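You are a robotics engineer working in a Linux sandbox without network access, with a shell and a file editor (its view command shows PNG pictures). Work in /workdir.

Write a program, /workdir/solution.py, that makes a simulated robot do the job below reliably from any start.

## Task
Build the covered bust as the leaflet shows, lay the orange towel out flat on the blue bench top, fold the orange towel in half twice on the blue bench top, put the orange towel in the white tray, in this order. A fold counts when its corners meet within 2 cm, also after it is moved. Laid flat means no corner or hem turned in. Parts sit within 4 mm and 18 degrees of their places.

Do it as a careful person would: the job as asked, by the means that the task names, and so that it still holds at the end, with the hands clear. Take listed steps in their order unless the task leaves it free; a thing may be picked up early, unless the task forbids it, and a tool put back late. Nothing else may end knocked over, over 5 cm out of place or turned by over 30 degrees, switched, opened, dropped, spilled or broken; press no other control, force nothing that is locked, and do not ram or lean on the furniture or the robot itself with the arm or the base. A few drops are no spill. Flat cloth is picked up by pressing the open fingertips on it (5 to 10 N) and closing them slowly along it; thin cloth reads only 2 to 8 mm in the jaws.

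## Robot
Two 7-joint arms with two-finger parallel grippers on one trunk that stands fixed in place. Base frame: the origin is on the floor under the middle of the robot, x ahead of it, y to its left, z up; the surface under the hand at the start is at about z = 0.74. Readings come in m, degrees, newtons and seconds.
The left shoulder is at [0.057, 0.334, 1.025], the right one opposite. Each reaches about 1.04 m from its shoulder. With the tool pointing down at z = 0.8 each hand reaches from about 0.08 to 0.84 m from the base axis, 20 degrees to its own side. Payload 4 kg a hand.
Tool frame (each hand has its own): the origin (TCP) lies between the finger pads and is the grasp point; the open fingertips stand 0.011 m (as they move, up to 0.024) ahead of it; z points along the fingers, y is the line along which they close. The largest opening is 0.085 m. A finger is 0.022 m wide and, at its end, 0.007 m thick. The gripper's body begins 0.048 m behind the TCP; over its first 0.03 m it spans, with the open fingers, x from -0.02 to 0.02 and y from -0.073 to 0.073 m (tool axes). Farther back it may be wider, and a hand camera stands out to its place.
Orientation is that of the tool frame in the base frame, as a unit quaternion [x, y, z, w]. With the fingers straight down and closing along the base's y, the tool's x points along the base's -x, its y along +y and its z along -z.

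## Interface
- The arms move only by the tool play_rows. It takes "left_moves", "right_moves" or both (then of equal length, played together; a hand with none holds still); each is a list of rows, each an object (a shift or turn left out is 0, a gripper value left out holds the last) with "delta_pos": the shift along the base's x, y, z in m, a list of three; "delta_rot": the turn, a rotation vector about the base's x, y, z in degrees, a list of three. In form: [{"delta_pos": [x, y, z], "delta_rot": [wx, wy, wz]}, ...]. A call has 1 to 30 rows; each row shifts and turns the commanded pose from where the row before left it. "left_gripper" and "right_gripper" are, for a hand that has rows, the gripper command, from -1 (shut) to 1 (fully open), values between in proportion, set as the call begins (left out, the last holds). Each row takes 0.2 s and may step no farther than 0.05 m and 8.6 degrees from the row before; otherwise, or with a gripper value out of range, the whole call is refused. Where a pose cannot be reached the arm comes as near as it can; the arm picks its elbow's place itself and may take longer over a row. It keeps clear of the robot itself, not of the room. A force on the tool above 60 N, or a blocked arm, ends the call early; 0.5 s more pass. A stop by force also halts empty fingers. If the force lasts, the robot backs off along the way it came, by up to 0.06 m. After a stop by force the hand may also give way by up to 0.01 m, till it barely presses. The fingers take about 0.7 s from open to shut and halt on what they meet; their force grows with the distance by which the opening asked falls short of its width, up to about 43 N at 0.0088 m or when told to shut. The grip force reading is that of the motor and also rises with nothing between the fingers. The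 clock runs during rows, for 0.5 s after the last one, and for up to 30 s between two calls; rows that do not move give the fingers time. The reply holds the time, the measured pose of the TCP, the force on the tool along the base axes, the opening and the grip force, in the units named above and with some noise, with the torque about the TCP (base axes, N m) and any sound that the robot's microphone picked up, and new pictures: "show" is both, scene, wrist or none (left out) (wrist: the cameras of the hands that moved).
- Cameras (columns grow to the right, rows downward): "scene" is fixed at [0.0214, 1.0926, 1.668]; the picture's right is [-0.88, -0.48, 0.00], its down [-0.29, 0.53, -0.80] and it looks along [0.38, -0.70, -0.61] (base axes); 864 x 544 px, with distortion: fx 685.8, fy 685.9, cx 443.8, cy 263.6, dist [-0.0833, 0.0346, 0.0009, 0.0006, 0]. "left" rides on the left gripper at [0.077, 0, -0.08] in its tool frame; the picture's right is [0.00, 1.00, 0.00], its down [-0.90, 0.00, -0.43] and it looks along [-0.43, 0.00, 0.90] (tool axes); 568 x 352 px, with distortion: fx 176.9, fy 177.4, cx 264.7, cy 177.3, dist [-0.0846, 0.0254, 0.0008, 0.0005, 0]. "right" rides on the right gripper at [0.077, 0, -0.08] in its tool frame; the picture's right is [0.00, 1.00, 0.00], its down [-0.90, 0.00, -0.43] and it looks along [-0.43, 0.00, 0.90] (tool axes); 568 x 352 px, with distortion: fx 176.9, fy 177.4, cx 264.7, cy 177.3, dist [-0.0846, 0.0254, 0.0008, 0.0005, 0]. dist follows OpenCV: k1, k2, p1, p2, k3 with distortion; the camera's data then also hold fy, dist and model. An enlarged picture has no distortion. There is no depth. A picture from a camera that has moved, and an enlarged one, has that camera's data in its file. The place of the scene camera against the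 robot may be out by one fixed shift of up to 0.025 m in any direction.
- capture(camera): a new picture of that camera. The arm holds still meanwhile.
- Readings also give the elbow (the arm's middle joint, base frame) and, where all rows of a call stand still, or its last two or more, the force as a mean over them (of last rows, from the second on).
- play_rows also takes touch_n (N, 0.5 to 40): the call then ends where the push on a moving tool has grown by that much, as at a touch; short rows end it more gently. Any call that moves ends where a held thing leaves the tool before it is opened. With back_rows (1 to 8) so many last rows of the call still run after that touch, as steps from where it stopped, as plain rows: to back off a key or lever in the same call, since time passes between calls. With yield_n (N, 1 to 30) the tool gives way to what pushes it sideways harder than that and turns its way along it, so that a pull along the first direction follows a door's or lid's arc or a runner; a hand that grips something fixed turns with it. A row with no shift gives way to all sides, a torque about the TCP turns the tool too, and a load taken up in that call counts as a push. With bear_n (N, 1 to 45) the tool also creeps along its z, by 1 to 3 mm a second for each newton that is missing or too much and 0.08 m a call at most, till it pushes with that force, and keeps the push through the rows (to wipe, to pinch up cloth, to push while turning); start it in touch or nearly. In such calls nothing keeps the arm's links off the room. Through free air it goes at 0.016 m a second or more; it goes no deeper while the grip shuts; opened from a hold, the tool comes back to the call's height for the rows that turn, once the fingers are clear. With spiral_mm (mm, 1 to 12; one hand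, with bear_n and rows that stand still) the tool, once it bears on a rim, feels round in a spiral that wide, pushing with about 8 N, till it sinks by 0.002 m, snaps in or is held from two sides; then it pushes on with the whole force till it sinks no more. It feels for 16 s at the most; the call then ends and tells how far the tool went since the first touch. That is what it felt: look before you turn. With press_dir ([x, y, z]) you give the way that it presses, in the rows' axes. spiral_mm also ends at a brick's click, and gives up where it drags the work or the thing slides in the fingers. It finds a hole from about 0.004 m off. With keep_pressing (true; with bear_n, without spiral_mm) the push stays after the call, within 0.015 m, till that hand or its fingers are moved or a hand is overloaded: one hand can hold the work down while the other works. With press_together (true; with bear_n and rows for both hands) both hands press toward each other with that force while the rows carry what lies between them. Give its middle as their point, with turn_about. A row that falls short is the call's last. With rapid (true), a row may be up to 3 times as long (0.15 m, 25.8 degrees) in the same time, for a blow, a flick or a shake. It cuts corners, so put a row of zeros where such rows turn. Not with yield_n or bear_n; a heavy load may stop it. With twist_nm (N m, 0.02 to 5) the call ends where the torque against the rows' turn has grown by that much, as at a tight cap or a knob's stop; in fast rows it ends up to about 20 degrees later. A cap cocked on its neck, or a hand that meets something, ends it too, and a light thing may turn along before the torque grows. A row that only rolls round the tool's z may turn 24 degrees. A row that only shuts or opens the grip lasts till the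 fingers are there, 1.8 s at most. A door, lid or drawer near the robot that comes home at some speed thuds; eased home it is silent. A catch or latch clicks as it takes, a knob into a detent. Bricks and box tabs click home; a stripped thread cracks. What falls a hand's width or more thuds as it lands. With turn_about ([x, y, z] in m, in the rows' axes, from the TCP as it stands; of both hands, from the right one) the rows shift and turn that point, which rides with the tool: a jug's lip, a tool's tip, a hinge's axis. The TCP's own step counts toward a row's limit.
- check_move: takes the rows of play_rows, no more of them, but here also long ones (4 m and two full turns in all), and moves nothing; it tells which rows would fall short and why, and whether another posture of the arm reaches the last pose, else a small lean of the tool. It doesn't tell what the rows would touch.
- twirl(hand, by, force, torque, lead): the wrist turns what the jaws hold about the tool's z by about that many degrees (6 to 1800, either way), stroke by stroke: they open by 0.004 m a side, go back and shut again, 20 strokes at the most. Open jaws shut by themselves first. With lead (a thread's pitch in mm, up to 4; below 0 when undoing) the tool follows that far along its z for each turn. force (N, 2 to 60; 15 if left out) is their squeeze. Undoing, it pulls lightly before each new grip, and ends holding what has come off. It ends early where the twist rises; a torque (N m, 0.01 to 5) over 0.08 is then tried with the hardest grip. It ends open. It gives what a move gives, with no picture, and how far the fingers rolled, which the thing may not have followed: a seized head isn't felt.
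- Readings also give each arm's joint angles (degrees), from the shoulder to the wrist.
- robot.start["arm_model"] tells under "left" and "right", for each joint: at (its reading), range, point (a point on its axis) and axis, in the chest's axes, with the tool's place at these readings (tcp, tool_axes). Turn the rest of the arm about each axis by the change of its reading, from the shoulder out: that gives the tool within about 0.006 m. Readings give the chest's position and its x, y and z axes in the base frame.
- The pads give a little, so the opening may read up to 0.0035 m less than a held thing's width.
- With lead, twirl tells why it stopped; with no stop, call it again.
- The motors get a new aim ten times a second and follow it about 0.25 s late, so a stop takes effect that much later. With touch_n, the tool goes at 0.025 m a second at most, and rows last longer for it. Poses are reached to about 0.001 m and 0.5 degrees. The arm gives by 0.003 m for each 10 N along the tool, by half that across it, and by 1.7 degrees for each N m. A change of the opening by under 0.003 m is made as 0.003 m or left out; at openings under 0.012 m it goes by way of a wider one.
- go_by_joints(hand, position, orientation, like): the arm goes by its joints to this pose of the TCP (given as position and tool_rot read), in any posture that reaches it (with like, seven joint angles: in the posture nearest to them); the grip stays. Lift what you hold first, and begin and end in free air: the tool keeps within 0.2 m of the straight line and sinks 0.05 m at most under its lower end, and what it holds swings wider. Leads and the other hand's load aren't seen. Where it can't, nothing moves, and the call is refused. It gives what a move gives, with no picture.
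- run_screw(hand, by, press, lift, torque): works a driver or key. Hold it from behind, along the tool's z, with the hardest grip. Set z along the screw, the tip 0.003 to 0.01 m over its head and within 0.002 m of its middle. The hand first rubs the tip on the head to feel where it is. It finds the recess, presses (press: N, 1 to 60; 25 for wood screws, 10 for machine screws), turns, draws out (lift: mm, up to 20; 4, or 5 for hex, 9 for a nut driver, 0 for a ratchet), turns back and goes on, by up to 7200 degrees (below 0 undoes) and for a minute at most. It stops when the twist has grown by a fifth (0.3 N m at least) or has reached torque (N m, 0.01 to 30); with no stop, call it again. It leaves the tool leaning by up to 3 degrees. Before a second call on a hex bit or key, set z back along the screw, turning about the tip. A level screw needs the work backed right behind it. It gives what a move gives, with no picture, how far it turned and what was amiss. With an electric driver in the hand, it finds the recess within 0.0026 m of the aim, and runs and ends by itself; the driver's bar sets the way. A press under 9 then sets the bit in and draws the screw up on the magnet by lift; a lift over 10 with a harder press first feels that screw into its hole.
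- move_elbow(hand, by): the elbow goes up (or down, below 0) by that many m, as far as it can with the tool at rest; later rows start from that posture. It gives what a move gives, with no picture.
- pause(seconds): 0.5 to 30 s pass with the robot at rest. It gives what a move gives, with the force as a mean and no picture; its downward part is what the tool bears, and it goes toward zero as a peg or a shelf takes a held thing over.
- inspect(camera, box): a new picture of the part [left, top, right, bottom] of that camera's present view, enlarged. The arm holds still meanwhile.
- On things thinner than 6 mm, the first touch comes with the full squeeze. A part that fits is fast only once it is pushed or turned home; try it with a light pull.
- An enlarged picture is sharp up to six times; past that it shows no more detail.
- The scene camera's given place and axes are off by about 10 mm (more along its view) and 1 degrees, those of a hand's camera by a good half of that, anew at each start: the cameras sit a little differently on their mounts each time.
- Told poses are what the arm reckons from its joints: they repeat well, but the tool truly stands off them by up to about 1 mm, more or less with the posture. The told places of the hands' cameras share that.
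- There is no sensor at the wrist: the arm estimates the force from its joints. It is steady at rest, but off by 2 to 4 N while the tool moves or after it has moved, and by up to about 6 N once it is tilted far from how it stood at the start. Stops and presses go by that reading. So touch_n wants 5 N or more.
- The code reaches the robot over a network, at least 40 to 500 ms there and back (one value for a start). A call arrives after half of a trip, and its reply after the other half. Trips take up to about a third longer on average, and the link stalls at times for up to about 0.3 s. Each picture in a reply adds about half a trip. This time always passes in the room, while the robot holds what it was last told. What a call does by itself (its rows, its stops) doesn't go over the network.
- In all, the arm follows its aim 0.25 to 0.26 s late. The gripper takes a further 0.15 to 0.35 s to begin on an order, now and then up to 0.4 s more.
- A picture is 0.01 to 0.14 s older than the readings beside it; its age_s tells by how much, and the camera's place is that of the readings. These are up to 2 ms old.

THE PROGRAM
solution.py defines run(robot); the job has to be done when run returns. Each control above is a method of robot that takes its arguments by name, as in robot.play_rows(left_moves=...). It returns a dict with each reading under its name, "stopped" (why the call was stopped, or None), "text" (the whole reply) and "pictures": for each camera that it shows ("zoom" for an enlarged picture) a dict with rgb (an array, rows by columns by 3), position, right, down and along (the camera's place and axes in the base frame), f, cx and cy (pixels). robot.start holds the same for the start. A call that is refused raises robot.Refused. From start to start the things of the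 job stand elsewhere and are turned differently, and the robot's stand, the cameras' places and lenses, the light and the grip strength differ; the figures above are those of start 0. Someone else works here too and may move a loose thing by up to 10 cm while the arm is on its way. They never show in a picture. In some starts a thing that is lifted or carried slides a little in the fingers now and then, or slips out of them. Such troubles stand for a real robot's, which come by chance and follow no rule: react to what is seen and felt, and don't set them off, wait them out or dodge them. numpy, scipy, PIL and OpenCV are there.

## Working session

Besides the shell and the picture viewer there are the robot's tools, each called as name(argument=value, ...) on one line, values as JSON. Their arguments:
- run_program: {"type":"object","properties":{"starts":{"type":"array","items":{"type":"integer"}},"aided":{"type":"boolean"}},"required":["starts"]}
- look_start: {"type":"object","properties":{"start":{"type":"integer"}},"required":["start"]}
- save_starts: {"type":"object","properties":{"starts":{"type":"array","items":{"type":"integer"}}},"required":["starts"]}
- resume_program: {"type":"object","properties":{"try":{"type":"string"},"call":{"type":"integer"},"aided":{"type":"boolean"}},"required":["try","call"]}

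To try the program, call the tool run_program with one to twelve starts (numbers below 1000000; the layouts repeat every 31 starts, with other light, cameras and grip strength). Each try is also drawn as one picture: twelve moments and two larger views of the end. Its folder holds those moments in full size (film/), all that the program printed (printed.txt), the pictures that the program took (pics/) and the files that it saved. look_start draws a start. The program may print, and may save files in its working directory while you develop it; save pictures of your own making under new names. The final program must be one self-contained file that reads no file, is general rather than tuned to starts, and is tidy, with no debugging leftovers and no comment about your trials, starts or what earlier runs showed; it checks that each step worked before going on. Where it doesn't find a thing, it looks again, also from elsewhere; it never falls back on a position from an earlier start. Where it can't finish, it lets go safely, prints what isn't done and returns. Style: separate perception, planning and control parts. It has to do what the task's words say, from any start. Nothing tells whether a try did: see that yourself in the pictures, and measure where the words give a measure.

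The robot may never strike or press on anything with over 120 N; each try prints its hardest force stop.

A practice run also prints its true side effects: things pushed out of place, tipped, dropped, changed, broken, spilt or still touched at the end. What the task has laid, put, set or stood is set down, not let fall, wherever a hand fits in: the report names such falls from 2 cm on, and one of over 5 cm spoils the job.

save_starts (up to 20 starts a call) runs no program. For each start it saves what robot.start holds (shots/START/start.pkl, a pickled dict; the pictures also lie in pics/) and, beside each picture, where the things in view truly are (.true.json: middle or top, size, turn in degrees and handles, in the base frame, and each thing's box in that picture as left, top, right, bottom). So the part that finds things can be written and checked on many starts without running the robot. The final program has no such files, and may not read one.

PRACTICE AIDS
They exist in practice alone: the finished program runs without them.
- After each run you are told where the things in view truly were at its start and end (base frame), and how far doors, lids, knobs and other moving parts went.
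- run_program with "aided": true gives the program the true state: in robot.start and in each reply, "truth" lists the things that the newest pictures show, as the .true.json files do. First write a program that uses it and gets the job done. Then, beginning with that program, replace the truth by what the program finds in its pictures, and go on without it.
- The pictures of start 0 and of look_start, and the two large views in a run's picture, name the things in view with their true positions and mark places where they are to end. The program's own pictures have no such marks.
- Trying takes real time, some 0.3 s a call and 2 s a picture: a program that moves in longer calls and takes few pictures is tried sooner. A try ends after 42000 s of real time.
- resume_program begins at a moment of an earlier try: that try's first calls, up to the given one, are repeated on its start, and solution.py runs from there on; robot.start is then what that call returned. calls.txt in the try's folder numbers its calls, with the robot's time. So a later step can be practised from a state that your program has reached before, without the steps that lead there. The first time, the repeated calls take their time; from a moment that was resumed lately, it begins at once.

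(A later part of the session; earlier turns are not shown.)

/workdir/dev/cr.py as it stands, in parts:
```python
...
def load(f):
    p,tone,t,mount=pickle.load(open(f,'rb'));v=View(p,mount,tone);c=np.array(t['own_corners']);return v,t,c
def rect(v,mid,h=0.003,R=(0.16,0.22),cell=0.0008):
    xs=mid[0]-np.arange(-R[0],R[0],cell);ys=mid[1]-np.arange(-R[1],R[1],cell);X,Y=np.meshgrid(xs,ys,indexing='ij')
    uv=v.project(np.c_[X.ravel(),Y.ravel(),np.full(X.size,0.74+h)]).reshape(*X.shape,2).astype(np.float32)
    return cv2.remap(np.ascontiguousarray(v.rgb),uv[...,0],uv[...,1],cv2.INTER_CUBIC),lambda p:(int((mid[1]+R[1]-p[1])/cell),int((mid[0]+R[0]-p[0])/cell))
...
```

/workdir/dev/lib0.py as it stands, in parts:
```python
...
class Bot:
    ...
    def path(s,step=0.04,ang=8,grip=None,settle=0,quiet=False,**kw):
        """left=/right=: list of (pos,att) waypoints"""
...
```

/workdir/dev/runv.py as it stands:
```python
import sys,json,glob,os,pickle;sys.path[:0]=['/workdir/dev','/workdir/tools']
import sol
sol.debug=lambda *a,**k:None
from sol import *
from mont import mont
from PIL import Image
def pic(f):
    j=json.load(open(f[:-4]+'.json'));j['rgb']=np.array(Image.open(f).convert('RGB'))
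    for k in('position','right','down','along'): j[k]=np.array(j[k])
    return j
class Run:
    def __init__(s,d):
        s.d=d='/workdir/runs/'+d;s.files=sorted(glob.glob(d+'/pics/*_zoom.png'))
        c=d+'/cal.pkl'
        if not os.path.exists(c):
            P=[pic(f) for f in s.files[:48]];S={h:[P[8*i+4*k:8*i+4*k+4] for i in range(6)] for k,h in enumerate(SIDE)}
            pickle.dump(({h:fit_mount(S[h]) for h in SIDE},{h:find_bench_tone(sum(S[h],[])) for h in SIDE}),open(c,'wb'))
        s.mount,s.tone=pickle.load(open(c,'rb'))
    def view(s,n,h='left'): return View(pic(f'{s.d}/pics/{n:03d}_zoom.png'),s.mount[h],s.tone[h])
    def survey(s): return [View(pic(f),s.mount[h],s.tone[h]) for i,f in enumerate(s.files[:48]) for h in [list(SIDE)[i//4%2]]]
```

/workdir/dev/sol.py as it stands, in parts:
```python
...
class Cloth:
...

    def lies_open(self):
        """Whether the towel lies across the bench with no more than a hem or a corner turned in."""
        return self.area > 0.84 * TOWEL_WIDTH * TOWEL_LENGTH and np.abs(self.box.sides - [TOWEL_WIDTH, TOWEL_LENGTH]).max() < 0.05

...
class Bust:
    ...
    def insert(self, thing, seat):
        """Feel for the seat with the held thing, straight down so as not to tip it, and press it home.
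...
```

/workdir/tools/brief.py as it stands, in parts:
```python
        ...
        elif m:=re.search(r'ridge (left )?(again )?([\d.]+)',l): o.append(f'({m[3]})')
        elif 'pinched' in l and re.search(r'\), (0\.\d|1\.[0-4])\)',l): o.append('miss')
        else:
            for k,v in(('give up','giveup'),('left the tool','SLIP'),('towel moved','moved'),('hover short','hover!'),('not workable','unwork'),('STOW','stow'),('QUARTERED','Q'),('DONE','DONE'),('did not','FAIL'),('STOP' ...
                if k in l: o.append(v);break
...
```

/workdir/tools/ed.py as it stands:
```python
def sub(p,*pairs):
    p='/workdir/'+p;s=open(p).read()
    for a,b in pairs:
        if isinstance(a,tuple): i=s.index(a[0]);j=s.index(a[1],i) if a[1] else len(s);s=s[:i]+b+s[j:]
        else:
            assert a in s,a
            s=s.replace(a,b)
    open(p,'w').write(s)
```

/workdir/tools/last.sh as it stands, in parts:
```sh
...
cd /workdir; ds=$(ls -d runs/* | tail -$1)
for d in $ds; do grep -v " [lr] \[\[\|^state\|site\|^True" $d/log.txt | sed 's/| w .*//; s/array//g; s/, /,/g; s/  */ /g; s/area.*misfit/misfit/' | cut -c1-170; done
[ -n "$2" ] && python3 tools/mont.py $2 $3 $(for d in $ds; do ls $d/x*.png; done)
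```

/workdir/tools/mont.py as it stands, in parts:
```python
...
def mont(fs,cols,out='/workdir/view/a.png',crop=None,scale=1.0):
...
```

View /workdir/start0/pics/000_scene.png

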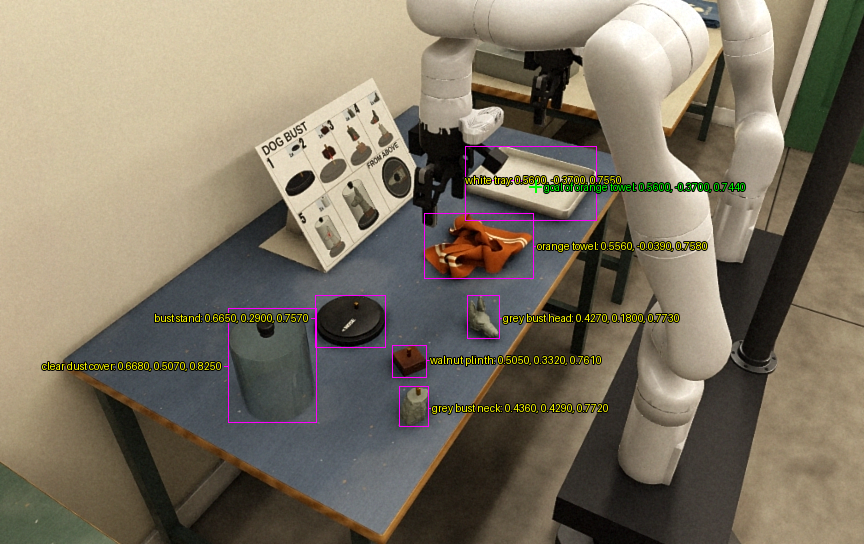

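run_program(starts=[0,1,2,3,5,7,9,12,13,24,27,29], aided=true)

```text
start 0: the program ran to its end; ended at 728 s after 377 calls; force stops 0; side effects: none; picture: runs/106_start0/film.png
truly, at the start (base frame, m): walnut plinth middle [0.505, 0.332, 0.761], turned -121.0 degrees; grey bust neck middle [0.436, 0.429, 0.772], turned 59.0 degrees; grey bust head middle [0.427, 0.18, 0.773], turned -22.0 degrees; clear dust cover middle [0.668, 0.507, 0.825], turned 28.0 degrees; orange towel middle [0.556, -0.039, 0.758], its own corners [[0.532, 0.002, 0.741], [0.645, 0.035, 0.761], [0.614, -0.051, 0.775], [0.482, -0.156, 0.741]], 30% lying open; blue bench top top [0.72, 0.0, 0.74], turned -90.0 degrees; white tray top [0.56, -0.37, 0.744], turned -90.0 degrees; bust stand middle [0.665, 0.29, 0.757], turned -90.0 degrees; white tray middle [0.56, -0.37, 0.755], turned -90.0 degrees
truly, at the end (base frame, m): walnut plinth middle [0.665, 0.268, 0.781], turned -91.0 degrees; grey bust neck middle [0.665, 0.274, 0.814], turned -91.0 degrees; grey bust head middle [0.664, 0.3, 0.863], turned -90.0 degrees; clear dust cover middle [0.664, 0.291, 0.839], turned 27.0 degrees; orange towel middle [0.575, -0.378, 0.748], its own corners [[0.666, -0.441, 0.746], [0.661, -0.443, 0.745], [0.663, -0.443, 0.75], [0.667, -0.439, 0.747]], 27% lying open; blue bench top top [0.72, 0.0, 0.74], turned -90.0 degrees; white tray top [0.56, -0.371, 0.744], turned -90.0 degrees; white tray middle [0.56, -0.371, 0.755], turned -90.0 degrees; bust stand middle [0.665, 0.29, 0.757], turned -90.0 degrees

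start 1: the program ran to its end; ended at 975 s after 526 calls; force stops 0; side effects: none; picture: runs/106_start1/film.png
truly, at the start (base frame, m): walnut plinth middle [0.424, 0.153, 0.761], turned -116.0 degrees; grey bust neck middle [0.521, 0.388, 0.772], turned -122.0 degrees; grey bust head middle [0.532, 0.096, 0.773], turned 123.0 degrees; clear dust cover middle [0.708, 0.323, 0.825], turned -138.0 degrees; orange towel middle [0.571, -0.214, 0.759], its own corners [[0.532, -0.182, 0.741], [0.63, -0.111, 0.754], [0.62, -0.21, 0.769], [0.516, -0.348, 0.741]], 30% lying open; blue bench top top [0.72, -0.15, 0.74], turned -90.0 degrees; white tray top [0.56, -0.52, 0.744], turned -90.0 degrees; bust stand middle [0.665, 0.14, 0.757], turned -90.0 degrees; white tray middle [0.56, -0.52, 0.755], turned -90.0 degrees; leaflet middle [0.876, -0.218, 0.873], turned -78.0 degrees
truly, at the end (base frame, m): walnut plinth middle [0.666, 0.118, 0.781], turned -91.0 degrees; grey bust neck middle [0.666, 0.123, 0.814], turned -91.0 degrees; grey bust head middle [0.666, 0.149, 0.863], turned -91.0 degrees; clear dust cover middle [0.663, 0.14, 0.839], turned -139.0 degrees; orange towel middle [0.474, -0.139, 0.741], its own corners [[0.607, -0.319, 0.756], [0.343, -0.319, 0.744], [0.337, 0.04, 0.725], [0.597, 0.04, 0.742]], 96% lying open; blue bench top top [0.72, -0.15, 0.74], turned -90.0 degrees; white tray top [0.56, -0.521, 0.744], turned -90.0 degrees; white tray middle [0.56, -0.521, 0.755], turned -90.0 degrees

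start 2: the program ran to its end; ended at 1159 s after 578 calls; force stops 0; side effects: none; picture: runs/106_start2/film.png
truly, at the start (base frame, m): walnut plinth middle [0.529, 0.041, 0.761], turned 63.0 degrees; grey bust neck middle [0.482, -0.082, 0.772], turned -139.0 degrees; grey bust head middle [0.544, 0.184, 0.773], turned 48.0 degrees; clear dust cover middle [0.771, 0.335, 0.825], turned -172.0 degrees; orange towel middle [0.677, -0.173, 0.76], its own corners [[0.634, -0.127, 0.743], [0.724, -0.065, 0.76], [0.81, -0.209, 0.753], [0.608, -0.3, 0.741]], 32% lying open; blue bench top top [0.77, -0.15, 0.74], turned -90.0 degrees; white tray top [0.61, -0.52, 0.744], turned -90.0 degrees; bust stand middle [0.715, 0.14, 0.757], turned -90.0 degrees; white tray middle [0.61, -0.52, 0.755], turned -90.0 degrees
truly, at the end (base frame, m): walnut plinth middle [0.716, 0.117, 0.781], turned 89.0 degrees; grey bust neck middle [0.716, 0.123, 0.814], turned -93.0 degrees; grey bust head middle [0.717, 0.149, 0.863], turned -91.0 degrees; clear dust cover middle [0.716, 0.138, 0.839], turned -173.0 degrees; orange towel middle [0.581, -0.166, 0.742], its own corners [[0.436, -0.348, 0.741], [0.705, -0.351, 0.75], [0.717, 0.014, 0.741], [0.452, 0.022, 0.745]], 99% lying open; blue bench top top [0.77, -0.15, 0.74], turned -90.0 degrees; white tray top [0.61, -0.522, 0.744], turned -90.0 degrees

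start 3: the program ran to its end; ended at 1189 s after 760 calls; force stops 0; side effects: none; picture: runs/106_start3/film.png
truly, at the start (base frame, m): walnut plinth middle [0.504, 0.395, 0.761], turned -114.0 degrees; grey bust neck middle [0.469, 0.294, 0.772], turned 137.0 degrees; grey bust head middle [0.494, 0.187, 0.773], turned 116.0 degrees; clear dust cover middle [0.636, 0.362, 0.825], turned -97.0 degrees; orange towel middle [0.568, -0.152, 0.757], its own corners [[0.524, -0.119, 0.741], [0.623, -0.063, 0.752], [0.652, -0.154, 0.789], [0.509, -0.29, 0.741]], 34% lying open; blue bench top top [0.72, -0.1, 0.74], turned -90.0 degrees; white tray top [0.56, -0.47, 0.744], turned -90.0 degrees; bust stand middle [0.665, 0.19, 0.757], turned -90.0 degrees; white tray middle [0.56, -0.47, 0.755], turned -90.0 degrees; leaflet middle [0.859, -0.215, 0.873], turned -96.0 degrees
truly, at the end (base frame, m): walnut plinth middle [0.665, 0.168, 0.781], turned 180.0 degrees; grey bust neck middle [0.665, 0.173, 0.814], turned -90.0 degrees; grey bust head middle [0.664, 0.198, 0.863], turned -90.0 degrees; clear dust cover middle [0.761, 0.499, 0.804], turned -15.0 degrees; orange towel middle [0.505, -0.081, 0.747], its own corners [[0.54, -0.145, 0.742], [0.498, -0.302, 0.741], [0.389, -0.044, 0.741], [0.526, 0.1, 0.741]], 74% lying open; blue bench top top [0.72, -0.1, 0.74], turned -90.0 degrees; white tray top [0.56, -0.47, 0.744], turned -90.0 degrees; white tray middle [0.56, -0.47, 0.755], turned -90.0 degrees

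start 5: the program ran to its end; ended at 877 s after 485 calls; force stops 0; side effects: bu towel on the floor; picture: runs/106_start5/film.png
truly, at the start (base frame, m): walnut plinth middle [0.495, 0.329, 0.761], turned -165.0 degrees; grey bust neck middle [0.598, 0.328, 0.772], turned -34.0 degrees; grey bust head middle [0.536, 0.19, 0.773], turned 81.0 degrees; clear dust cover middle [0.644, 0.464, 0.825], turned -102.0 degrees; orange towel middle [0.654, -0.065, 0.758], its own corners [[0.619, -0.019, 0.741], [0.747, 0.034, 0.756], [0.72, -0.073, 0.77], [0.588, -0.175, 0.741]], 32% lying open; blue bench top top [0.77, -0.05, 0.74], turned -90.0 degrees; white tray top [0.61, -0.42, 0.744], turned -90.0 degrees; bust stand middle [0.715, 0.24, 0.757], turned -90.0 degrees; white tray middle [0.61, -0.42, 0.755], turned -90.0 degrees; leaflet middle [0.903, -0.102, 0.873], turned -82.0 degrees
truly, at the end (base frame, m): walnut plinth middle [0.716, 0.217, 0.781], turned -91.0 degrees; grey bust neck middle [0.716, 0.222, 0.814], turned -92.0 degrees; grey bust head middle [0.716, 0.248, 0.863], turned -89.0 degrees; clear dust cover middle [0.716, 0.239, 0.839], turned -104.0 degrees; orange towel middle [0.397, -0.126, 0.012], its own corners [[0.307, -0.209, 0.001], [0.314, -0.195, 0.001], [0.489, -0.194, 0.021], [0.382, -0.197, 0.004]], 25% lying open; blue bench top top [0.77, -0.05, 0.74], turned -90.0 degrees; white tray top [0.61, -0.42, 0.744], turned -90.0 degrees; white tray middle [0.61, -0.42, 0.755], turned -90.0 degrees

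start 7: the program ran to its end; ended at 1144 s after 620 calls; force stops 0; side effects: none; picture: runs/106_start7/film.png
truly, at the start (base frame, m): walnut plinth middle [0.468, 0.316, 0.761], turned -23.0 degrees; grey bust neck middle [0.47, 0.124, 0.772], turned 58.0 degrees; grey bust head middle [0.375, 0.281, 0.773], turned 15.0 degrees; clear dust cover middle [0.48, 0.551, 0.825], turned -32.0 degrees; orange towel middle [0.527, -0.008, 0.758], its own corners [[0.485, 0.047, 0.742], [0.625, 0.079, 0.754], [0.577, -0.034, 0.746], [0.442, -0.11, 0.741]], 31% lying open; blue bench top top [0.67, 0.05, 0.74], turned -90.0 degrees; white tray top [0.51, -0.32, 0.744], turned -90.0 degrees; bust stand middle [0.615, 0.34, 0.757], turned -90.0 degrees; white tray middle [0.51, -0.32, 0.755], turned -90.0 degrees
truly, at the end (base frame, m): walnut plinth middle [0.616, 0.319, 0.783], turned -8.0 degrees; grey bust neck middle [0.617, 0.328, 0.816], turned -98.0 degrees; grey bust head middle [0.622, 0.357, 0.862], turned -100.0 degrees; clear dust cover middle [0.632, 0.359, 0.844], turned -42.0 degrees; orange towel middle [0.441, -0.049, 0.762], its own corners [[0.376, -0.204, 0.741], [0.472, -0.053, 0.741], [0.536, -0.094, 0.741], [0.473, -0.035, 0.745]], 24% lying open; blue bench top top [0.67, 0.05, 0.74], turned -90.0 degrees; white tray top [0.51, -0.32, 0.744], turned -90.0 degrees; white tray middle [0.51, -0.32, 0.755], turned -90.0 degrees; bust stand middle [0.615, 0.34, 0.757], turned -90.0 degrees

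start 9: the program ran to its end; ended at 1060 s after 550 calls; force stops 0; side effects: none; picture: runs/106_start9/film.png
truly, at the start (base frame, m): walnut plinth middle [0.552, 0.253, 0.761], turned -163.0 degrees; grey bust neck middle [0.596, 0.389, 0.772], turned 78.0 degrees; grey bust head middle [0.575, 0.111, 0.773], turned -65.0 degrees; clear dust cover middle [0.735, 0.426, 0.825], turned -176.0 degrees; orange towel middle [0.629, -0.119, 0.758], its own corners [[0.608, -0.066, 0.741], [0.75, -0.051, 0.751], [0.694, -0.164, 0.759], [0.528, -0.199, 0.741]], 33% lying open; blue bench top top [0.77, -0.05, 0.74], turned -90.0 degrees; white tray top [0.61, -0.42, 0.744], turned -90.0 degrees; bust stand middle [0.715, 0.24, 0.757], turned -90.0 degrees; white tray middle [0.61, -0.42, 0.755], turned -90.0 degrees
truly, at the end (base frame, m): walnut plinth middle [0.716, 0.217, 0.781], turned 179.0 degrees; grey bust neck middle [0.716, 0.222, 0.814], turned -93.0 degrees; grey bust head middle [0.717, 0.249, 0.863], turned -91.0 degrees; clear dust cover middle [0.716, 0.239, 0.839], turned -177.0 degrees; orange towel middle [0.529, -0.042, 0.743], its own corners [[0.398, -0.231, 0.74], [0.665, -0.22, 0.756], [0.6, 0.054, 0.741], [0.402, 0.137, 0.762]], 89% lying open; blue bench top top [0.77, -0.05, 0.74], turned -90.0 degrees; white tray top [0.61, -0.423, 0.744], turned -90.0 degrees; white tray middle [0.61, -0.423, 0.755], turned -90.0 degrees

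start 12: the program ran to its end; ended at 1284 s after 562 calls; force stops 0; side effects: none; picture: runs/106_start12/film.png
truly, at the start (base frame, m): walnut plinth middle [0.419, 0.492, 0.761], turned -64.0 degrees; grey bust neck middle [0.528, 0.168, 0.772], turned 89.0 degrees; grey bust head middle [0.481, 0.315, 0.773], turned -29.0 degrees; clear dust cover middle [0.592, 0.48, 0.825], turned -163.0 degrees; orange towel middle [0.557, -0.023, 0.758], its own corners [[0.512, 0.022, 0.741], [0.629, 0.066, 0.753], [0.609, -0.052, 0.789], [0.476, -0.15, 0.741]], 32% lying open; blue bench top top [0.67, 0.0, 0.74], turned -90.0 degrees; white tray top [0.51, -0.37, 0.744], turned -90.0 degrees; bust stand middle [0.615, 0.29, 0.757], turned -90.0 degrees
truly, at the end (base frame, m): walnut plinth middle [0.615, 0.268, 0.781], turned -90.0 degrees; grey bust neck middle [0.615, 0.274, 0.814], turned -91.0 degrees; grey bust head middle [0.615, 0.3, 0.863], turned -88.0 degrees; clear dust cover middle [0.617, 0.291, 0.839], turned -166.0 degrees; orange towel middle [0.48, -0.021, 0.741], its own corners [[0.359, 0.175, 0.748], [0.626, 0.151, 0.748], [0.603, -0.218, 0.75], [0.331, -0.199, 0.743]], 100% lying open; blue bench top top [0.67, 0.0, 0.74], turned -90.0 degrees; white tray top [0.51, -0.37, 0.744], turned -90.0 degrees; white tray middle [0.51, -0.37, 0.755], turned -90.0 degrees; bust stand middle [0.615, 0.29, 0.757], turned -90.0 degrees

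start 13: the program ran to its end; ended at 1051 s after 563 calls; force stops 0; side effects: none; picture: runs/106_start13/film.png
truly, at the start (base frame, m): walnut plinth middle [0.518, 0.163, 0.761], turned 136.0 degrees; grey bust neck middle [0.668, 0.194, 0.772], turned -179.0 degrees; grey bust head middle [0.434, 0.306, 0.773], turned -57.0 degrees; clear dust cover middle [0.555, 0.578, 0.825], turned -49.0 degrees; orange towel middle [0.649, 0.035, 0.761], its own corners [[0.603, 0.076, 0.741], [0.726, 0.101, 0.754], [0.687, 0.04, 0.766], [0.551, -0.068, 0.741]], 28% lying open; blue bench top top [0.72, 0.05, 0.74], turned -90.0 degrees; white tray top [0.56, -0.32, 0.744], turned -90.0 degrees; bust stand middle [0.665, 0.34, 0.757], turned -90.0 degrees; white tray middle [0.56, -0.32, 0.755], turned -90.0 degrees
truly, at the end (base frame, m): walnut plinth middle [0.664, 0.318, 0.781], turned 179.0 degrees; grey bust neck middle [0.664, 0.323, 0.814], turned -91.0 degrees; grey bust head middle [0.664, 0.349, 0.863], turned -92.0 degrees; clear dust cover middle [0.664, 0.339, 0.839], turned -49.0 degrees; orange towel middle [0.532, 0.05, 0.742], its own corners [[0.389, 0.234, 0.747], [0.665, 0.24, 0.741], [0.676, -0.127, 0.742], [0.407, -0.137, 0.753]], 99% lying open; blue bench top top [0.72, 0.05, 0.74], turned -90.0 degrees; white tray top [0.56, -0.32, 0.744], turned -90.0 degrees; white tray middle [0.56, -0.32, 0.755], turned -90.0 degrees; bust stand middle [0.665, 0.34, 0.757], turned -90.0 degrees

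start 24: the program ran to its end; ended at 938 s after 417 calls; force stops 0; side effects: none; picture: runs/106_start24/film.png
truly, at the start (base frame, m): walnut plinth middle [0.489, 0.493, 0.761], turned 112.0 degrees; grey bust neck middle [0.539, 0.383, 0.772], turned -19.0 degrees; grey bust head middle [0.547, 0.192, 0.773], turned 16.0 degrees; clear dust cover middle [0.692, 0.552, 0.825], turned 144.0 degrees; orange towel middle [0.688, 0.005, 0.76], its own corners [[0.649, 0.038, 0.741], [0.744, 0.107, 0.755], [0.741, 0.004, 0.763], [0.633, -0.119, 0.741]], 30% lying open; blue bench top top [0.77, 0.05, 0.74], turned -90.0 degrees; white tray top [0.61, -0.32, 0.744], turned -90.0 degrees; bust stand middle [0.715, 0.34, 0.757], turned -90.0 degrees; white tray middle [0.61, -0.32, 0.755], turned -90.0 degrees
truly, at the end (base frame, m): walnut plinth middle [0.714, 0.318, 0.781], turned 90.0 degrees; grey bust neck middle [0.714, 0.323, 0.814], turned -87.0 degrees; grey bust head middle [0.714, 0.349, 0.863], turned -91.0 degrees; clear dust cover middle [0.715, 0.339, 0.839], turned 142.0 degrees; orange towel middle [0.622, -0.327, 0.749], its own corners [[0.709, -0.398, 0.754], [0.711, -0.395, 0.752], [0.716, -0.383, 0.745], [0.705, -0.354, 0.745]], 27% lying open; blue bench top top [0.77, 0.05, 0.74], turned -90.0 degrees; white tray top [0.61, -0.321, 0.744], turned -90.0 degrees; white tray middle [0.61, -0.321, 0.755], turned -90.0 degrees

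start 27: the program ran to its end; ended at 823 s after 388 calls; force stops 0; side effects: none; picture: runs/106_start27/film.png
truly, at the start (base frame, m): walnut plinth middle [0.465, 0.255, 0.761], turned 93.0 degrees; grey bust neck middle [0.399, 0.422, 0.772], turned 157.0 degrees; grey bust head middle [0.469, 0.158, 0.773], turned -140.0 degrees; clear dust cover middle [0.63, 0.394, 0.825], turned 10.0 degrees; orange towel middle [0.602, -0.122, 0.758], its own corners [[0.559, -0.09, 0.741], [0.659, -0.023, 0.759], [0.657, -0.123, 0.76], [0.537, -0.248, 0.741]], 30% lying open; blue bench top top [0.67, -0.1, 0.74], turned -90.0 degrees; white tray top [0.51, -0.47, 0.744], turned -90.0 degrees; bust stand middle [0.615, 0.19, 0.757], turned -90.0 degrees; white tray middle [0.51, -0.47, 0.755], turned -90.0 degrees; leaflet middle [0.819, 0.003, 0.873], turned -97.0 degrees
truly, at the end (base frame, m): walnut plinth middle [0.616, 0.168, 0.781], turned 89.0 degrees; grey bust neck middle [0.616, 0.174, 0.814], turned -92.0 degrees; grey bust head middle [0.616, 0.2, 0.863], turned -91.0 degrees; clear dust cover middle [0.616, 0.189, 0.839], turned 9.0 degrees; orange towel middle [0.528, -0.469, 0.748], its own corners [[0.622, -0.528, 0.75], [0.622, -0.523, 0.749], [0.622, -0.529, 0.746], [0.617, -0.529, 0.745]], 27% lying open; blue bench top top [0.67, -0.1, 0.74], turned -90.0 degrees; white tray top [0.51, -0.47, 0.744], turned -90.0 degrees; white tray middle [0.51, -0.47, 0.755], turned -90.0 degrees; bust stand middle [0.615, 0.19, 0.757], turned -90.0 degrees

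start 29: the program ran to its end; ended at 1104 s after 558 calls; force stops 0; side effects: none; picture: runs/106_start29/film.png
truly, at the start (base frame, m): walnut plinth middle [0.525, 0.295, 0.761], turned -123.0 degrees; grey bust neck middle [0.51, 0.139, 0.772], turned 67.0 degrees; grey bust head middle [0.587, 0.072, 0.773], turned 96.0 degrees; clear dust cover middle [0.663, 0.381, 0.825], turned 149.0 degrees; orange towel middle [0.672, -0.17, 0.757], its own corners [[0.666, -0.113, 0.741], [0.787, -0.133, 0.765], [0.763, -0.285, 0.743], [0.548, -0.243, 0.741]], 34% lying open; blue bench top top [0.82, -0.1, 0.74], turned -90.0 degrees; white tray top [0.66, -0.47, 0.744], turned -90.0 degrees; bust stand middle [0.765, 0.19, 0.757], turned -90.0 degrees; white tray middle [0.66, -0.47, 0.755], turned -90.0 degrees
truly, at the end (base frame, m): walnut plinth middle [0.766, 0.168, 0.781], turned -91.0 degrees; grey bust neck middle [0.766, 0.173, 0.814], turned -97.0 degrees; grey bust head middle [0.77, 0.199, 0.863], turned -97.0 degrees; clear dust cover middle [0.767, 0.19, 0.839], turned 142.0 degrees; orange towel middle [0.645, -0.105, 0.741], its own corners [[0.51, -0.291, 0.744], [0.769, -0.273, 0.741], [0.779, 0.083, 0.755], [0.511, 0.083, 0.743]], 99% lying open; blue bench top top [0.82, -0.1, 0.74], turned -90.0 degrees; white tray top [0.66, -0.47, 0.744], turned -90.0 degrees
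```

```bash
cd /workdir; python3 - <<'E'
import sys;sys.path.insert(0,'tools')
from ed import sub
sub('tools/brief.py',("        elif 'pinched' in l and","        elif m:=re.search(r'by faces ([\\d.]+)',l): o.append(f'({m[1]})')\n        elif m:=re.search(r'excess (\\S+)',l): o.append(f'H{m[1]}')\n        elif m:=re.search(r'MOVED #\\d+ (\\w+ \\w+)',l): o.append(f'<{m[1]}>')\n        elif 'pinched' in l and"),("('STOW','stow')","('STOW','stow'),('SLIDE','slide'),('SHORT','short')"))
E
python3 tools/brief.py 106 0 1 2 3 5 7 9 12 13 24 27 29; grep -h "BUST\|covered" runs/106_*/log.txt | tr '\n' ' '
```

```text
s0: 1:30 T 2:41 S 3:84 Lf 4:90/11 d2 5:89/7 d0 6:89/4cut 7:89/4 Lf 8:98/5 F1 9:49 H-23 10:48 H-9 11:47 12:50 Lf 13:100/7 F1 14:51/24P27 H-2 (2.6) F2 15:26/5S11 Q slide 16:26/5S10 Q stow (5.3) 17:27/4S7 Q DONE
s1: 1:30 T 2:51 Lf 3:82 Lf 4:94/23 d2 5:93/20 i0 6:93/22 d3 7:96/42 i3 8:52cut 9:52cut 10:52 S 11:89/47 d1 12:92/48 i1 13:84 T 14:55 T 15:47 T 16:47 T 17:62 Lf 18:54 short hover! 19:54 L 20:57 T 21:78 T 22:47 Lf 23:93/60 d2 24:92/61 i3 FAIL
s2: 1:32 T 2:63 Sf 3:91/23 d3 4:98/8 i3 5:60cut 6:60 miss 7:60 S short 8:95/12 d1 9:98/12 d2 10:100/4 F1 11:50/19P12 H2 (3.2) F2 12:26/5S10 Q slide 13:27/6S10 Q slide 14:26/6S11 SLIP T! 15:27/34S52 T <white tray> 16:70 Lf 17:76 Lf 18:85 Lf 19:84 SLIP T! 20:28 miss 21:28 T 22:42 L 23:78 short hover! 24:78 S FAIL
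s3: 1:34 T 2:50 Lf 3:70 Lf 4:76 Sf 5:89/26 d1 6:94/23 i0 7:94/25 d3 8:99/15 d2 9:100/8 Lf 10:99/5 F1 11:51/25P28 H-0 (2.7) F2 12:26/4S10 Q slide 13:26/4S10 Q slide 14:26/4S9 Q stow (5.3) 15:28/17S29 T 16:27 T 17:27 T 18:49 giveup T 19:42 Lf 20:53 miss 21:52 short giveup SLIP T! 22:21 T 23:32 T FAIL
s5: 1:32 T 2:48 L 3:44 T 4:58 Lf 5:81 S short 6:97/8 d3 7:99/8 i1 8:99/6 d1 9:100/6 F1 10:50/21P21 H-3 (2.5) F2 11:27/9S29 Q slide 12:27/11S28 Q slide 13:25/26S48 miss
s7: 1:31 T 2:59 Lf 3:62 Lf 4:98/6 F1 SLIP giveup T 5:40 giveup T 6:46 T 7:75 L 8:80 Lf 9:96/13 d2 10:100/15 d3 11:100/14 i3 12:100/3 F1 13:49/14P21 H-12 14:49/23P24 H-11 15:49/24P32 H-5 (2.9) F2 16:27/5S22 T 17:47 <clear dust> Lf <clear dust> 18:67 miss 19:65 STOP giveup STOP short T! short short short 20:24 short 21:24 short 22:24 short 23:24 short 24:24 short 25:24 FAIL short
s9: 1:33 T 2:48 S 3:94/41 d3 4:98/33 i3 5:92/32cut 6:92/33 d2 7:97/34 d0 8:98/28 Lf 9:97/14 d3 10:99/13 i0 11:100/6 F1 12:50/23P30 H-0 (3.3) F2 13:27/4S20 T <white tray> 14:49 Lf 15:99/6 F1 16:50/17P23 H-0 (3.3) F2 17:27/10S23 miss 18:27/6S18 L 19:44/53P33 L 20:55 giveup T 21:37 miss 22:38 giveup T 23:43 S 24:59cut 25:59cut 26:59 Lf 27:86 d2 FAIL
s12: 1:32 Sf 2:59 Lf 3:62 Lf 4:100/5 F1 5:50/19P7 H-6 6:50/17P8 H-6 7:49/23P7 8:52/6P7 miss 9:51/6P6 L 10:50/11P18 L 11:53/14P36 L 12:55/12P42 T 13:40 Lf 14:100/6 F1 15:49/20P13 16:51/9P10 Lf 17:49/15P35 L 18:58 T 19:43 <clear dust> <clear dust> <clear dust> L 20:97/11 d2 21:100/11 i2 22:100/5 F1 23:50/20P9 H-6 24:50/15P9 H-6 25:49/21P9 H-5 (2.9) F2 26:25/9S19 T 27:48 Lf 28:100/13 d2 29:100/12 i3 FAIL
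s13: 1:28 miss 2:28 miss 3:28 SLIP T! 4:24 T 5:28 T 6:51 Lf 7:61 S 8:72 Lf 9:78 T 10:42 Lf 11:67 Lf 12:99/9 d0 13:99/8 F1 14:49/25P27 15:51/22P23 L 16:55 T 17:50 miss 18:52/27P45 Lf 19:62 giveup T 20:29 T 21:38 Lf 22:97/11 d2 23:99/8 d0 FAIL
s24: 1:30 T 2:41 Lf 3:99/5 F1 4:50/19P11 H-6 5:50/22P10 H-6 6:49/23P11 7:52/6P6 L 8:53/18P34 L 9:53/13P37 T 10:47 Lf 11:89/14 d2 12:90/9 d0 13:88cut 14:88 d1 15:88 Lf 16:100/9 d2 17:100/8 F1 18:50/18P9 H-2 (2.7) F2 19:27/7S21 Q slide 20:27/8S21 Q slide 21:27/7S21 Q stow (5.1) 22:27/9S45 Q DONE
s27: 1:30 T 2:74 L 3:98/7 F1 4:52/34P45 5:52/17P44 miss 6:52/31P36 L 7:55 T 8:38 T 9:44 Lf 10:75 S 11:96/12 d1 12:97/4 F1 13:50/23P14 H-1 (2.4) F2 14:27/4S13 Q slide 15:26/3S11 Q stow (4.3) 16:27/3S9 Q DONE
s29: 1:34 T 2:51 Lf short 3:74 Lf short 4:91/18 d1 5:95/12 Lf short 6:98/6 F1 7:48/28P23 8:50/26P23 L 9:50/14P28 Lf short 10:57 S 11:94/19 d3 12:98/21 i2 13:98/22 i0 14:84 i3 15:84 d2 16:87 d0 17:97/17cut 18:97/17 Lf short 19:96/15 d1 20:98/15 i1 21:98/11 d2 22:100/13 d3 23:100/12 i3 24:100/12 Lf short FAIL short <clear dust>
#136 BUST DONE covered True #175 BUST DONE covered True #132 BUST DONE covered True #144 BUST DONE covered True #145 BUST DONE covered True #131 BUST DONE covered True #132 BUST DONE covered True #235 BUST DONE covered True BUST FAILED the cover was not found upright #294 BUST DONE covered False #146 BUST DONE covered True #198 BUST DONE covered False #134 BUST DONE covered True 
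```

```bash
cd /workdir && cat dev/cr.py; for s in 0 2 3 5 7 9 12 24 27; do grep -h -A4 "FOLD 2" runs/106_start$s/log.txt | grep "flipped\|left off\|VIEW" | sed "s/| w .*//; s/open.*top/top/; s/area.*misfit/m/; s/^#[0-9]* t[0-9]*/s$s/"; done
```

```text
"""rectified towel views: cr.py COLS SCALE top*.pkl (true corners as dots)"""
import sys;sys.path.insert(0,'/workdir/dev')
from runv import *
def load(f):
    p,tone,t,mount=pickle.load(open(f,'rb'));v=View(p,mount,tone);c=np.array(t['own_corners']);return v,t,c
def rect(v,mid,h=0.003,R=(0.16,0.22),cell=0.0008):
    xs=mid[0]-np.arange(-R[0],R[0],cell);ys=mid[1]-np.arange(-R[1],R[1],cell);X,Y=np.meshgrid(xs,ys,indexing='ij')
    uv=v.project(np.c_[X.ravel(),Y.ravel(),np.full(X.size,0.74+h)]).reshape(*X.shape,2).astype(np.float32)
    return cv2.remap(np.ascontiguousarray(v.rgb),uv[...,0],uv[...,1],cv2.INTER_CUBIC),lambda p:(int((mid[1]+R[1]-p[1])/cell),int((mid[0]+R[0]-p[0])/cell))
if __name__=='__main__':
    ims=[]
    for f in sys.argv[3:]:
        v,t,c=load(f);im,px=rect(v,t['centre'],R=eval(os.environ.get('R','(0.16,0.22)')))
        for p in c: cv2.circle(im,px(p),2,(0,255,0),-1)
        cv2.putText(im,f.split('/')[-2][4:]+f[-6:-4],(3,14),0,0.5,(255,255,0),1);ims.append(im)
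    mont(ims,int(sys.argv[1]),scale=float(sys.argv[2]))
s0 flipped [[387, -166, 3], [388, -164, 1], [393, -167, 14], [383, -156, 14]] top 32 SPREAD 16 
s0 left off [[387, -166, 3], [387, -164, 1], [391, -166, 20], [383, -156, 14]] top 20 SPREAD 20 
s0 VIEW15 [[387, -166, 3], [387, -164, 1], [391, -169, 4], [384, -161, 3]] top 19 SPREAD 11 m 5 sides [143.8 186.6 132.7 188.4]
s2 flipped [[442, -170, 6], [441, -164, 12], [440, -161, 15], [442, -168, 15]] top 34 SPREAD 13 
s2 left off [[442, -170, 6], [441, -164, 12], [440, -161, 15], [442, -168, 15]] top 27 SPREAD 13 
s2 VIEW12 [[442, -171, 2], [441, -168, 9], [443, -166, 9], [447, -173, 11]] top 17 SPREAD 10 m 5 sides [142.1 185.4 139.5 186.6]
s3 flipped [[385, -167, 5], [389, -164, 1], [396, -167, 16], [387, -159, 14]] top 33 SPREAD 17 
s3 left off [[385, -167, 4], [389, -164, 2], [396, -167, 17], [387, -159, 14]] top 22 SPREAD 17 
s3 VIEW12 [[385, -167, 4], [389, -164, 2], [394, -168, 8], [386, -162, 6]] top 20 SPREAD 10 m 4 sides [141.8 186.8 133.5 185.5]
s5 flipped [[441, -166, 13], [452, -169, 21], [434, -166, 1], [435, -166, 3]] top 34 SPREAD 27 
s5 left off [[440, -166, 13], [451, -171, 20], [434, -167, 1], [435, -166, 3]] top 20 SPREAD 26 
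s5 VIEW11 [[417, -163, 8], [431, -166, 21], [411, -161, 1], [411, -160, 2]] top 21 SPREAD 29 m 9 sides [142.1 187.1 142.2 186.5]
s7 flipped [[342, -148, 13], [345, -143, 13], [341, -166, 1], [335, -160, 2]] top 38 SPREAD 26 
s7 left off [[342, -148, 13], [345, -143, 13], [341, -166, 1], [335, -160, 2]] top 35 SPREAD 26 
s7 VIEW16 [[337, -149, 6], [339, -145, 8], [338, -166, 1], [333, -160, 1]] top 32 SPREAD 22 m 5 sides [146.3 191.9 133.1 188. ]
s9 flipped [[433, -170, 2], [436, -168, 1], [450, -167, 18], [436, -162, 13]] top 33 SPREAD 24 
s9 left off [[434, -170, 2], [436, -168, 1], [450, -169, 14], [441, -163, 12]] top 20 SPREAD 20 
s9 VIEW13 [[409, -164, 2], [412, -163, 1], [424, -165, 15], [417, -158, 4]] top 18 SPREAD 20 m 4 sides [140.1 185.7 142.2 184.9]
s9 flipped [[441, -153, 13], [448, -160, 18], [431, -166, 1], [431, -164, 5]] top 33 SPREAD 25 
s9 left off [[441, -153, 13], [446, -161, 15], [431, -166, 1], [431, -164, 5]] top 16 SPREAD 21 
s9 VIEW17 [[421, -153, 6], [427, -160, 15], [409, -162, 1], [409, -161, 2]] top 17 SPREAD 23 m 10 sides [142.6 183.9 146.9 186.8]
s12 flipped [[336, -172, 2], [339, -166, 1], [344, -178, 19], [331, -173, 15]] top 33 SPREAD 22 
s12 left off [[336, -172, 3], [339, -166, 1], [343, -179, 18], [332, -173, 16]] top 29 SPREAD 22 
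s12 VIEW26 [[336, -171, 1], [339, -165, 1], [339, -182, 10], [330, -176, 6]] top 28 SPREAD 19 m 9 sides [136.9 185.3 141.9 167. ]
s24 flipped [[439, -178, 11], [430, -169, 13], [436, -166, 3], [437, -161, 1]] top 32 SPREAD 20 
s24 left off [[438, -178, 11], [430, -169, 13], [436, -166, 2], [437, -161, 1]] top 21 SPREAD 20 
s24 VIEW19 [[437, -180, 9], [431, -171, 9], [436, -166, 2], [437, -161, 1]] top 21 SPREAD 21 m 7 sides [140.8 191.  135.7 191. ]
s27 flipped [[351, -171, 12], [346, -160, 13], [345, -174, 2], [349, -170, 1]] top 34 SPREAD 18 
s27 left off [[350, -171, 12], [345, -160, 13], [344, -174, 2], [348, -170, 1]] top 18 SPREAD 18 
s27 VIEW14 [[348, -170, 6], [344, -162, 6], [344, -174, 2], [348, -170, 1]] top 17 SPREAD 13 m 4 sides [140.  186.1 136.7 185. ]
```

```bash
cd /workdir && cat > dev/pk.py <<'E'
"""pk.py COLS RUN s:n s:n ... : rectified views of packets/strips"""
import sys;sys.path.insert(0,'/workdir/dev')
from cr import *
ims=[]
for a in sys.argv[3:]:
    s,n=a.split(':');v,t,c=load(f'/workdir/runs/{sys.argv[2]}_start{s}/top{int(n):02d}.pkl');big=t['lies_open']>0.33 or os.environ.get('BIG')
    im,px=rect(v,t['centre'],0.005,R=(0.22,0.22) if big else (0.125,0.125),cell=0.00133 if big else 0.000755)
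    for p in c: cv2.circle(im,px(p),2-bool(big),(0,255,0),-1)
    cv2.putText(im,a,(3,14),0,0.5,(255,255,0),1);ims.append(im[:330,:330])
mont(ims,int(sys.argv[1]),scale=min(1,5/int(sys.argv[1])))
E
python3 dev/pk.py 5 106 0:15 2:12 3:12 5:11 7:16 9:13 9:17 12:26 24:19 27:14 0:17 3:15 24:22 27:16 5:13
```

```text
(no output)
```

View /workdir/view/a.png

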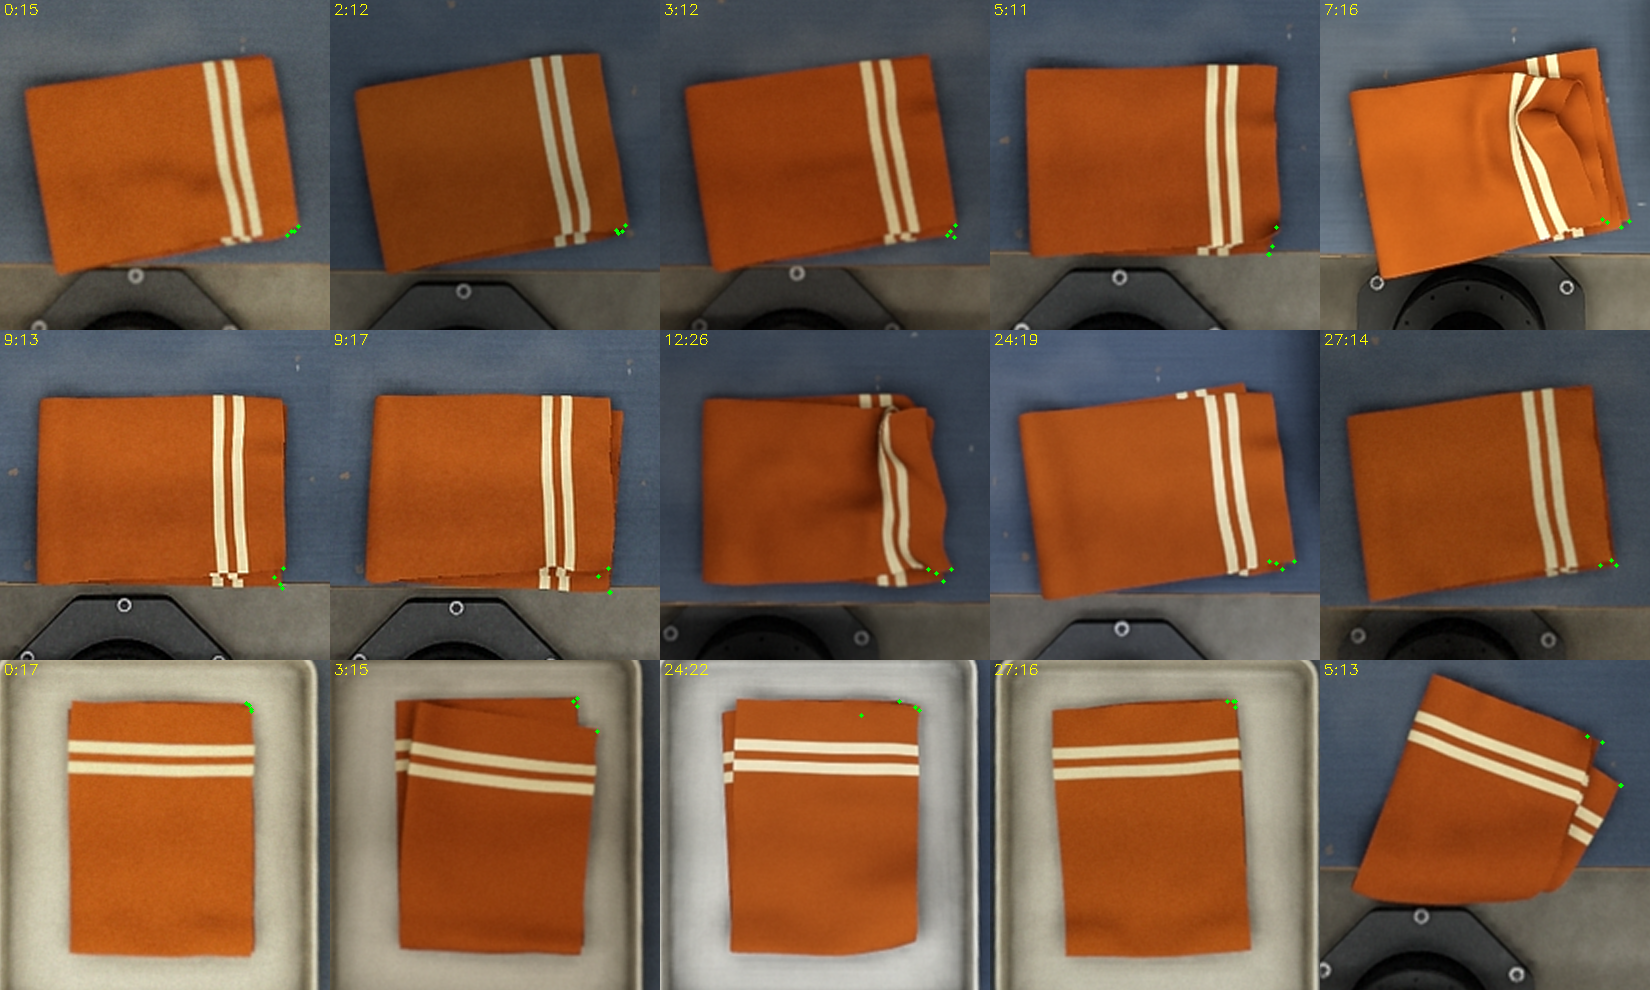

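```bash
cd /workdir && python3 dev/pk.py 6 106 0:8 0:9 7:12 7:13 12:14 12:15 13:13 13:14 27:3 27:4 29:6 29:7 0:13 0:14 12:4 12:5 24:3 24:4; for a in 0:8 7:4 7:12 12:14 13:13 27:3 29:6 0:13 12:4 24:3 2:10 3:10 5:9 9:11 9:15 12:22 24:17 27:12; do s=${a%:*}; grep -A3 "VIEW${a#*:} " runs/106_start$s/log.txt | grep "VIEW\|pinched" | sed "s/| w .*//; s/area.*misfit/m/; s/^#[0-9]* t[0-9]*/s$s/; s/array([^)]*)//g; s/sides.*//" | tr '\n' ' ' | cut -c1-190; echo; done
```

```text
s0 VIEW8 [[683, -211, 13], [413, -212, 1], [415, 164, 1], [691, 155, 1]] open 0.98 top 16 m 5  s0 pinched [('left', , 2.3), ('right', , 2.3)]  s0 VIEW9 [[387, -161, 1], [384, -152, 2], [359,

s7 VIEW4 [[625, -168, 18], [363, -153, 1], [382, 220, 3], [638, 202, 18]] open 0.98 top 18 m 6  s7 pinched [('left', , 2.9), ('right', , 2.0)]  

s7 VIEW12 [[327, 178, 6], [598, 178, 15], [609, -192, 2], [335, -197, 3]] open 1.0 top 15 m 3  s7 pinched [('left', , 2.3), ('right', , 2.9)]  s7 VIEW13 [[298, 219, 9], [295, 208, -9], [335,

s12 VIEW14 [[373, -230, 1], [641, -217, 1], [636, 147, 11], [365, 144, 7]] open 1.0 top 14 m 6  s12 pinched [('left', , 2.9), ('right', , 3.2)]  s12 VIEW15 [[343, -165, 1], [340, -159, 1], [

s13 VIEW13 [[713, -174, 7], [443, -163, 1], [445, 203, 9], [715, 196, 14]] open 0.99 top 14 m 8  s13 pinched [('left', , 1.9), ('right', , 1.9)]  s13 VIEW14 [[382, -168, 1], [384, -149, 5], 

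s27 VIEW3 [[367, 68, 1], [643, 58, 1], [635, -314, 1], [364, -305, 4]] open 0.98 top 7 m 7  s27 pinched [('left', , 2.8), ('right', , 2.4)]  s27 VIEW4 [[309, 224, 1], [281, 191, -13], [350, 

s29 VIEW6 [[779, 79, 15], [512, 73, 1], [515, -296, 11], [776, -285, 10]] open 0.98 top 21 m 6  s29 pinched [('left', , 2.8), ('right', , 2.0)]  s29 VIEW7 [[445, 217, -16], [444, 198, -12], 

s0 VIEW13 [[413, -216, 1], [680, -214, 17], [682, 154, 17], [423, 155, 13]] open 1.0 top 18 m 7  s0 pinched [('left', , 2.3), ('right', , 2.3)]  s0 VIEW14 [[386, -162, 2], [386, -161, 1], [3

s12 VIEW4 [[632, -213, 13], [362, -212, 5], [363, 161, 1], [635, 158, 12]] open 1.0 top 17 m 5  s12 pinched [('left', , 2.5), ('right', , 2.9)]  s12 VIEW5 [[337, -162, 1], [335, -160, 6], [2

s24 VIEW3 [[732, 209, 12], [462, 204, 1], [464, -170, 1], [733, -154, 21]] open 0.99 top 21 m 5  s24 pinched [('left', , 2.4), ('right', , 3.1)]  s24 VIEW4 [[394, 211, -16], [390, 204, -9], 

s2 VIEW10 [[703, -342, 1], [429, -341, 9], [427, 33, 1], [700, 25, 12]] open 1.0 top 12 m 4  s2 pinched [('left', , 3.2), ('right', , 2.9)]  s2 VIEW11 [[441, -163, 5], [441, -159, 12], [388,

s3 VIEW10 [[415, -286, 2], [675, -274, 27], [684, 91, 12], [413, 87, 14]] open 0.99 top 27 m 5  s3 pinched [('left', , 2.4), ('right', , 2.4)]  s3 VIEW11 [[384, -163, 5], [388, -161, 2], [34

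s5 VIEW9 [[447, 156, 1], [715, 134, 15], [693, -236, 1], [424, -212, 1]] open 1.0 top 15 m 6  s5 pinched [('left', , 2.8), ('right', , 2.8)]  s5 VIEW10 [[385, 209, -4], [403, 209, -14], [434

s9 VIEW11 [[467, -305, 1], [737, -298, 14], [732, 73, 13], [468, 66, 16]] open 1.0 top 16 m 6  s9 pinched [('left', , 2.2), ('right', , 2.2)]  s9 VIEW12 [[434, -162, 2], [436, -160, 1], [395

s9 VIEW15 [[462, 110, 5], [727, 108, 16], [733, -264, 11], [463, -263, 1]] open 0.99 top 18 m 6  s9 pinched [('left', , 2.2), ('right', , 3.0)]  s9 VIEW16 [[385, 210, 7], [397, 211, -13], [4

s12 VIEW22 [[332, -226, 1], [604, -201, 10], [592, 163, 4], [316, 153, 3]] open 1.0 top 10 m 5  s12 pinched [('left', , 2.9), ('right', , 2.9)]  s12 VIEW23 [[340, -164, 4], [342, -157, 1], [

s24 VIEW17 [[699, 207, 14], [429, 196, 1], [439, -181, 1], [701, -162, 22]] open 1.0 top 22 m 8  s24 pinched [('left', , 2.4), ('right', , 2.4)]  s24 VIEW18 [[394, 212, -15], [391, 205, -11]

s27 VIEW12 [[631, 82, 2], [359, 77, 9], [360, -289, 1], [626, -287, 21]] open 0.97 top 21 m 4  s27 pinched [('left', , 2.4), ('right', , 2.8)]  s27 VIEW13 [[288, 210, -2], [288, 205, 11], [3
```

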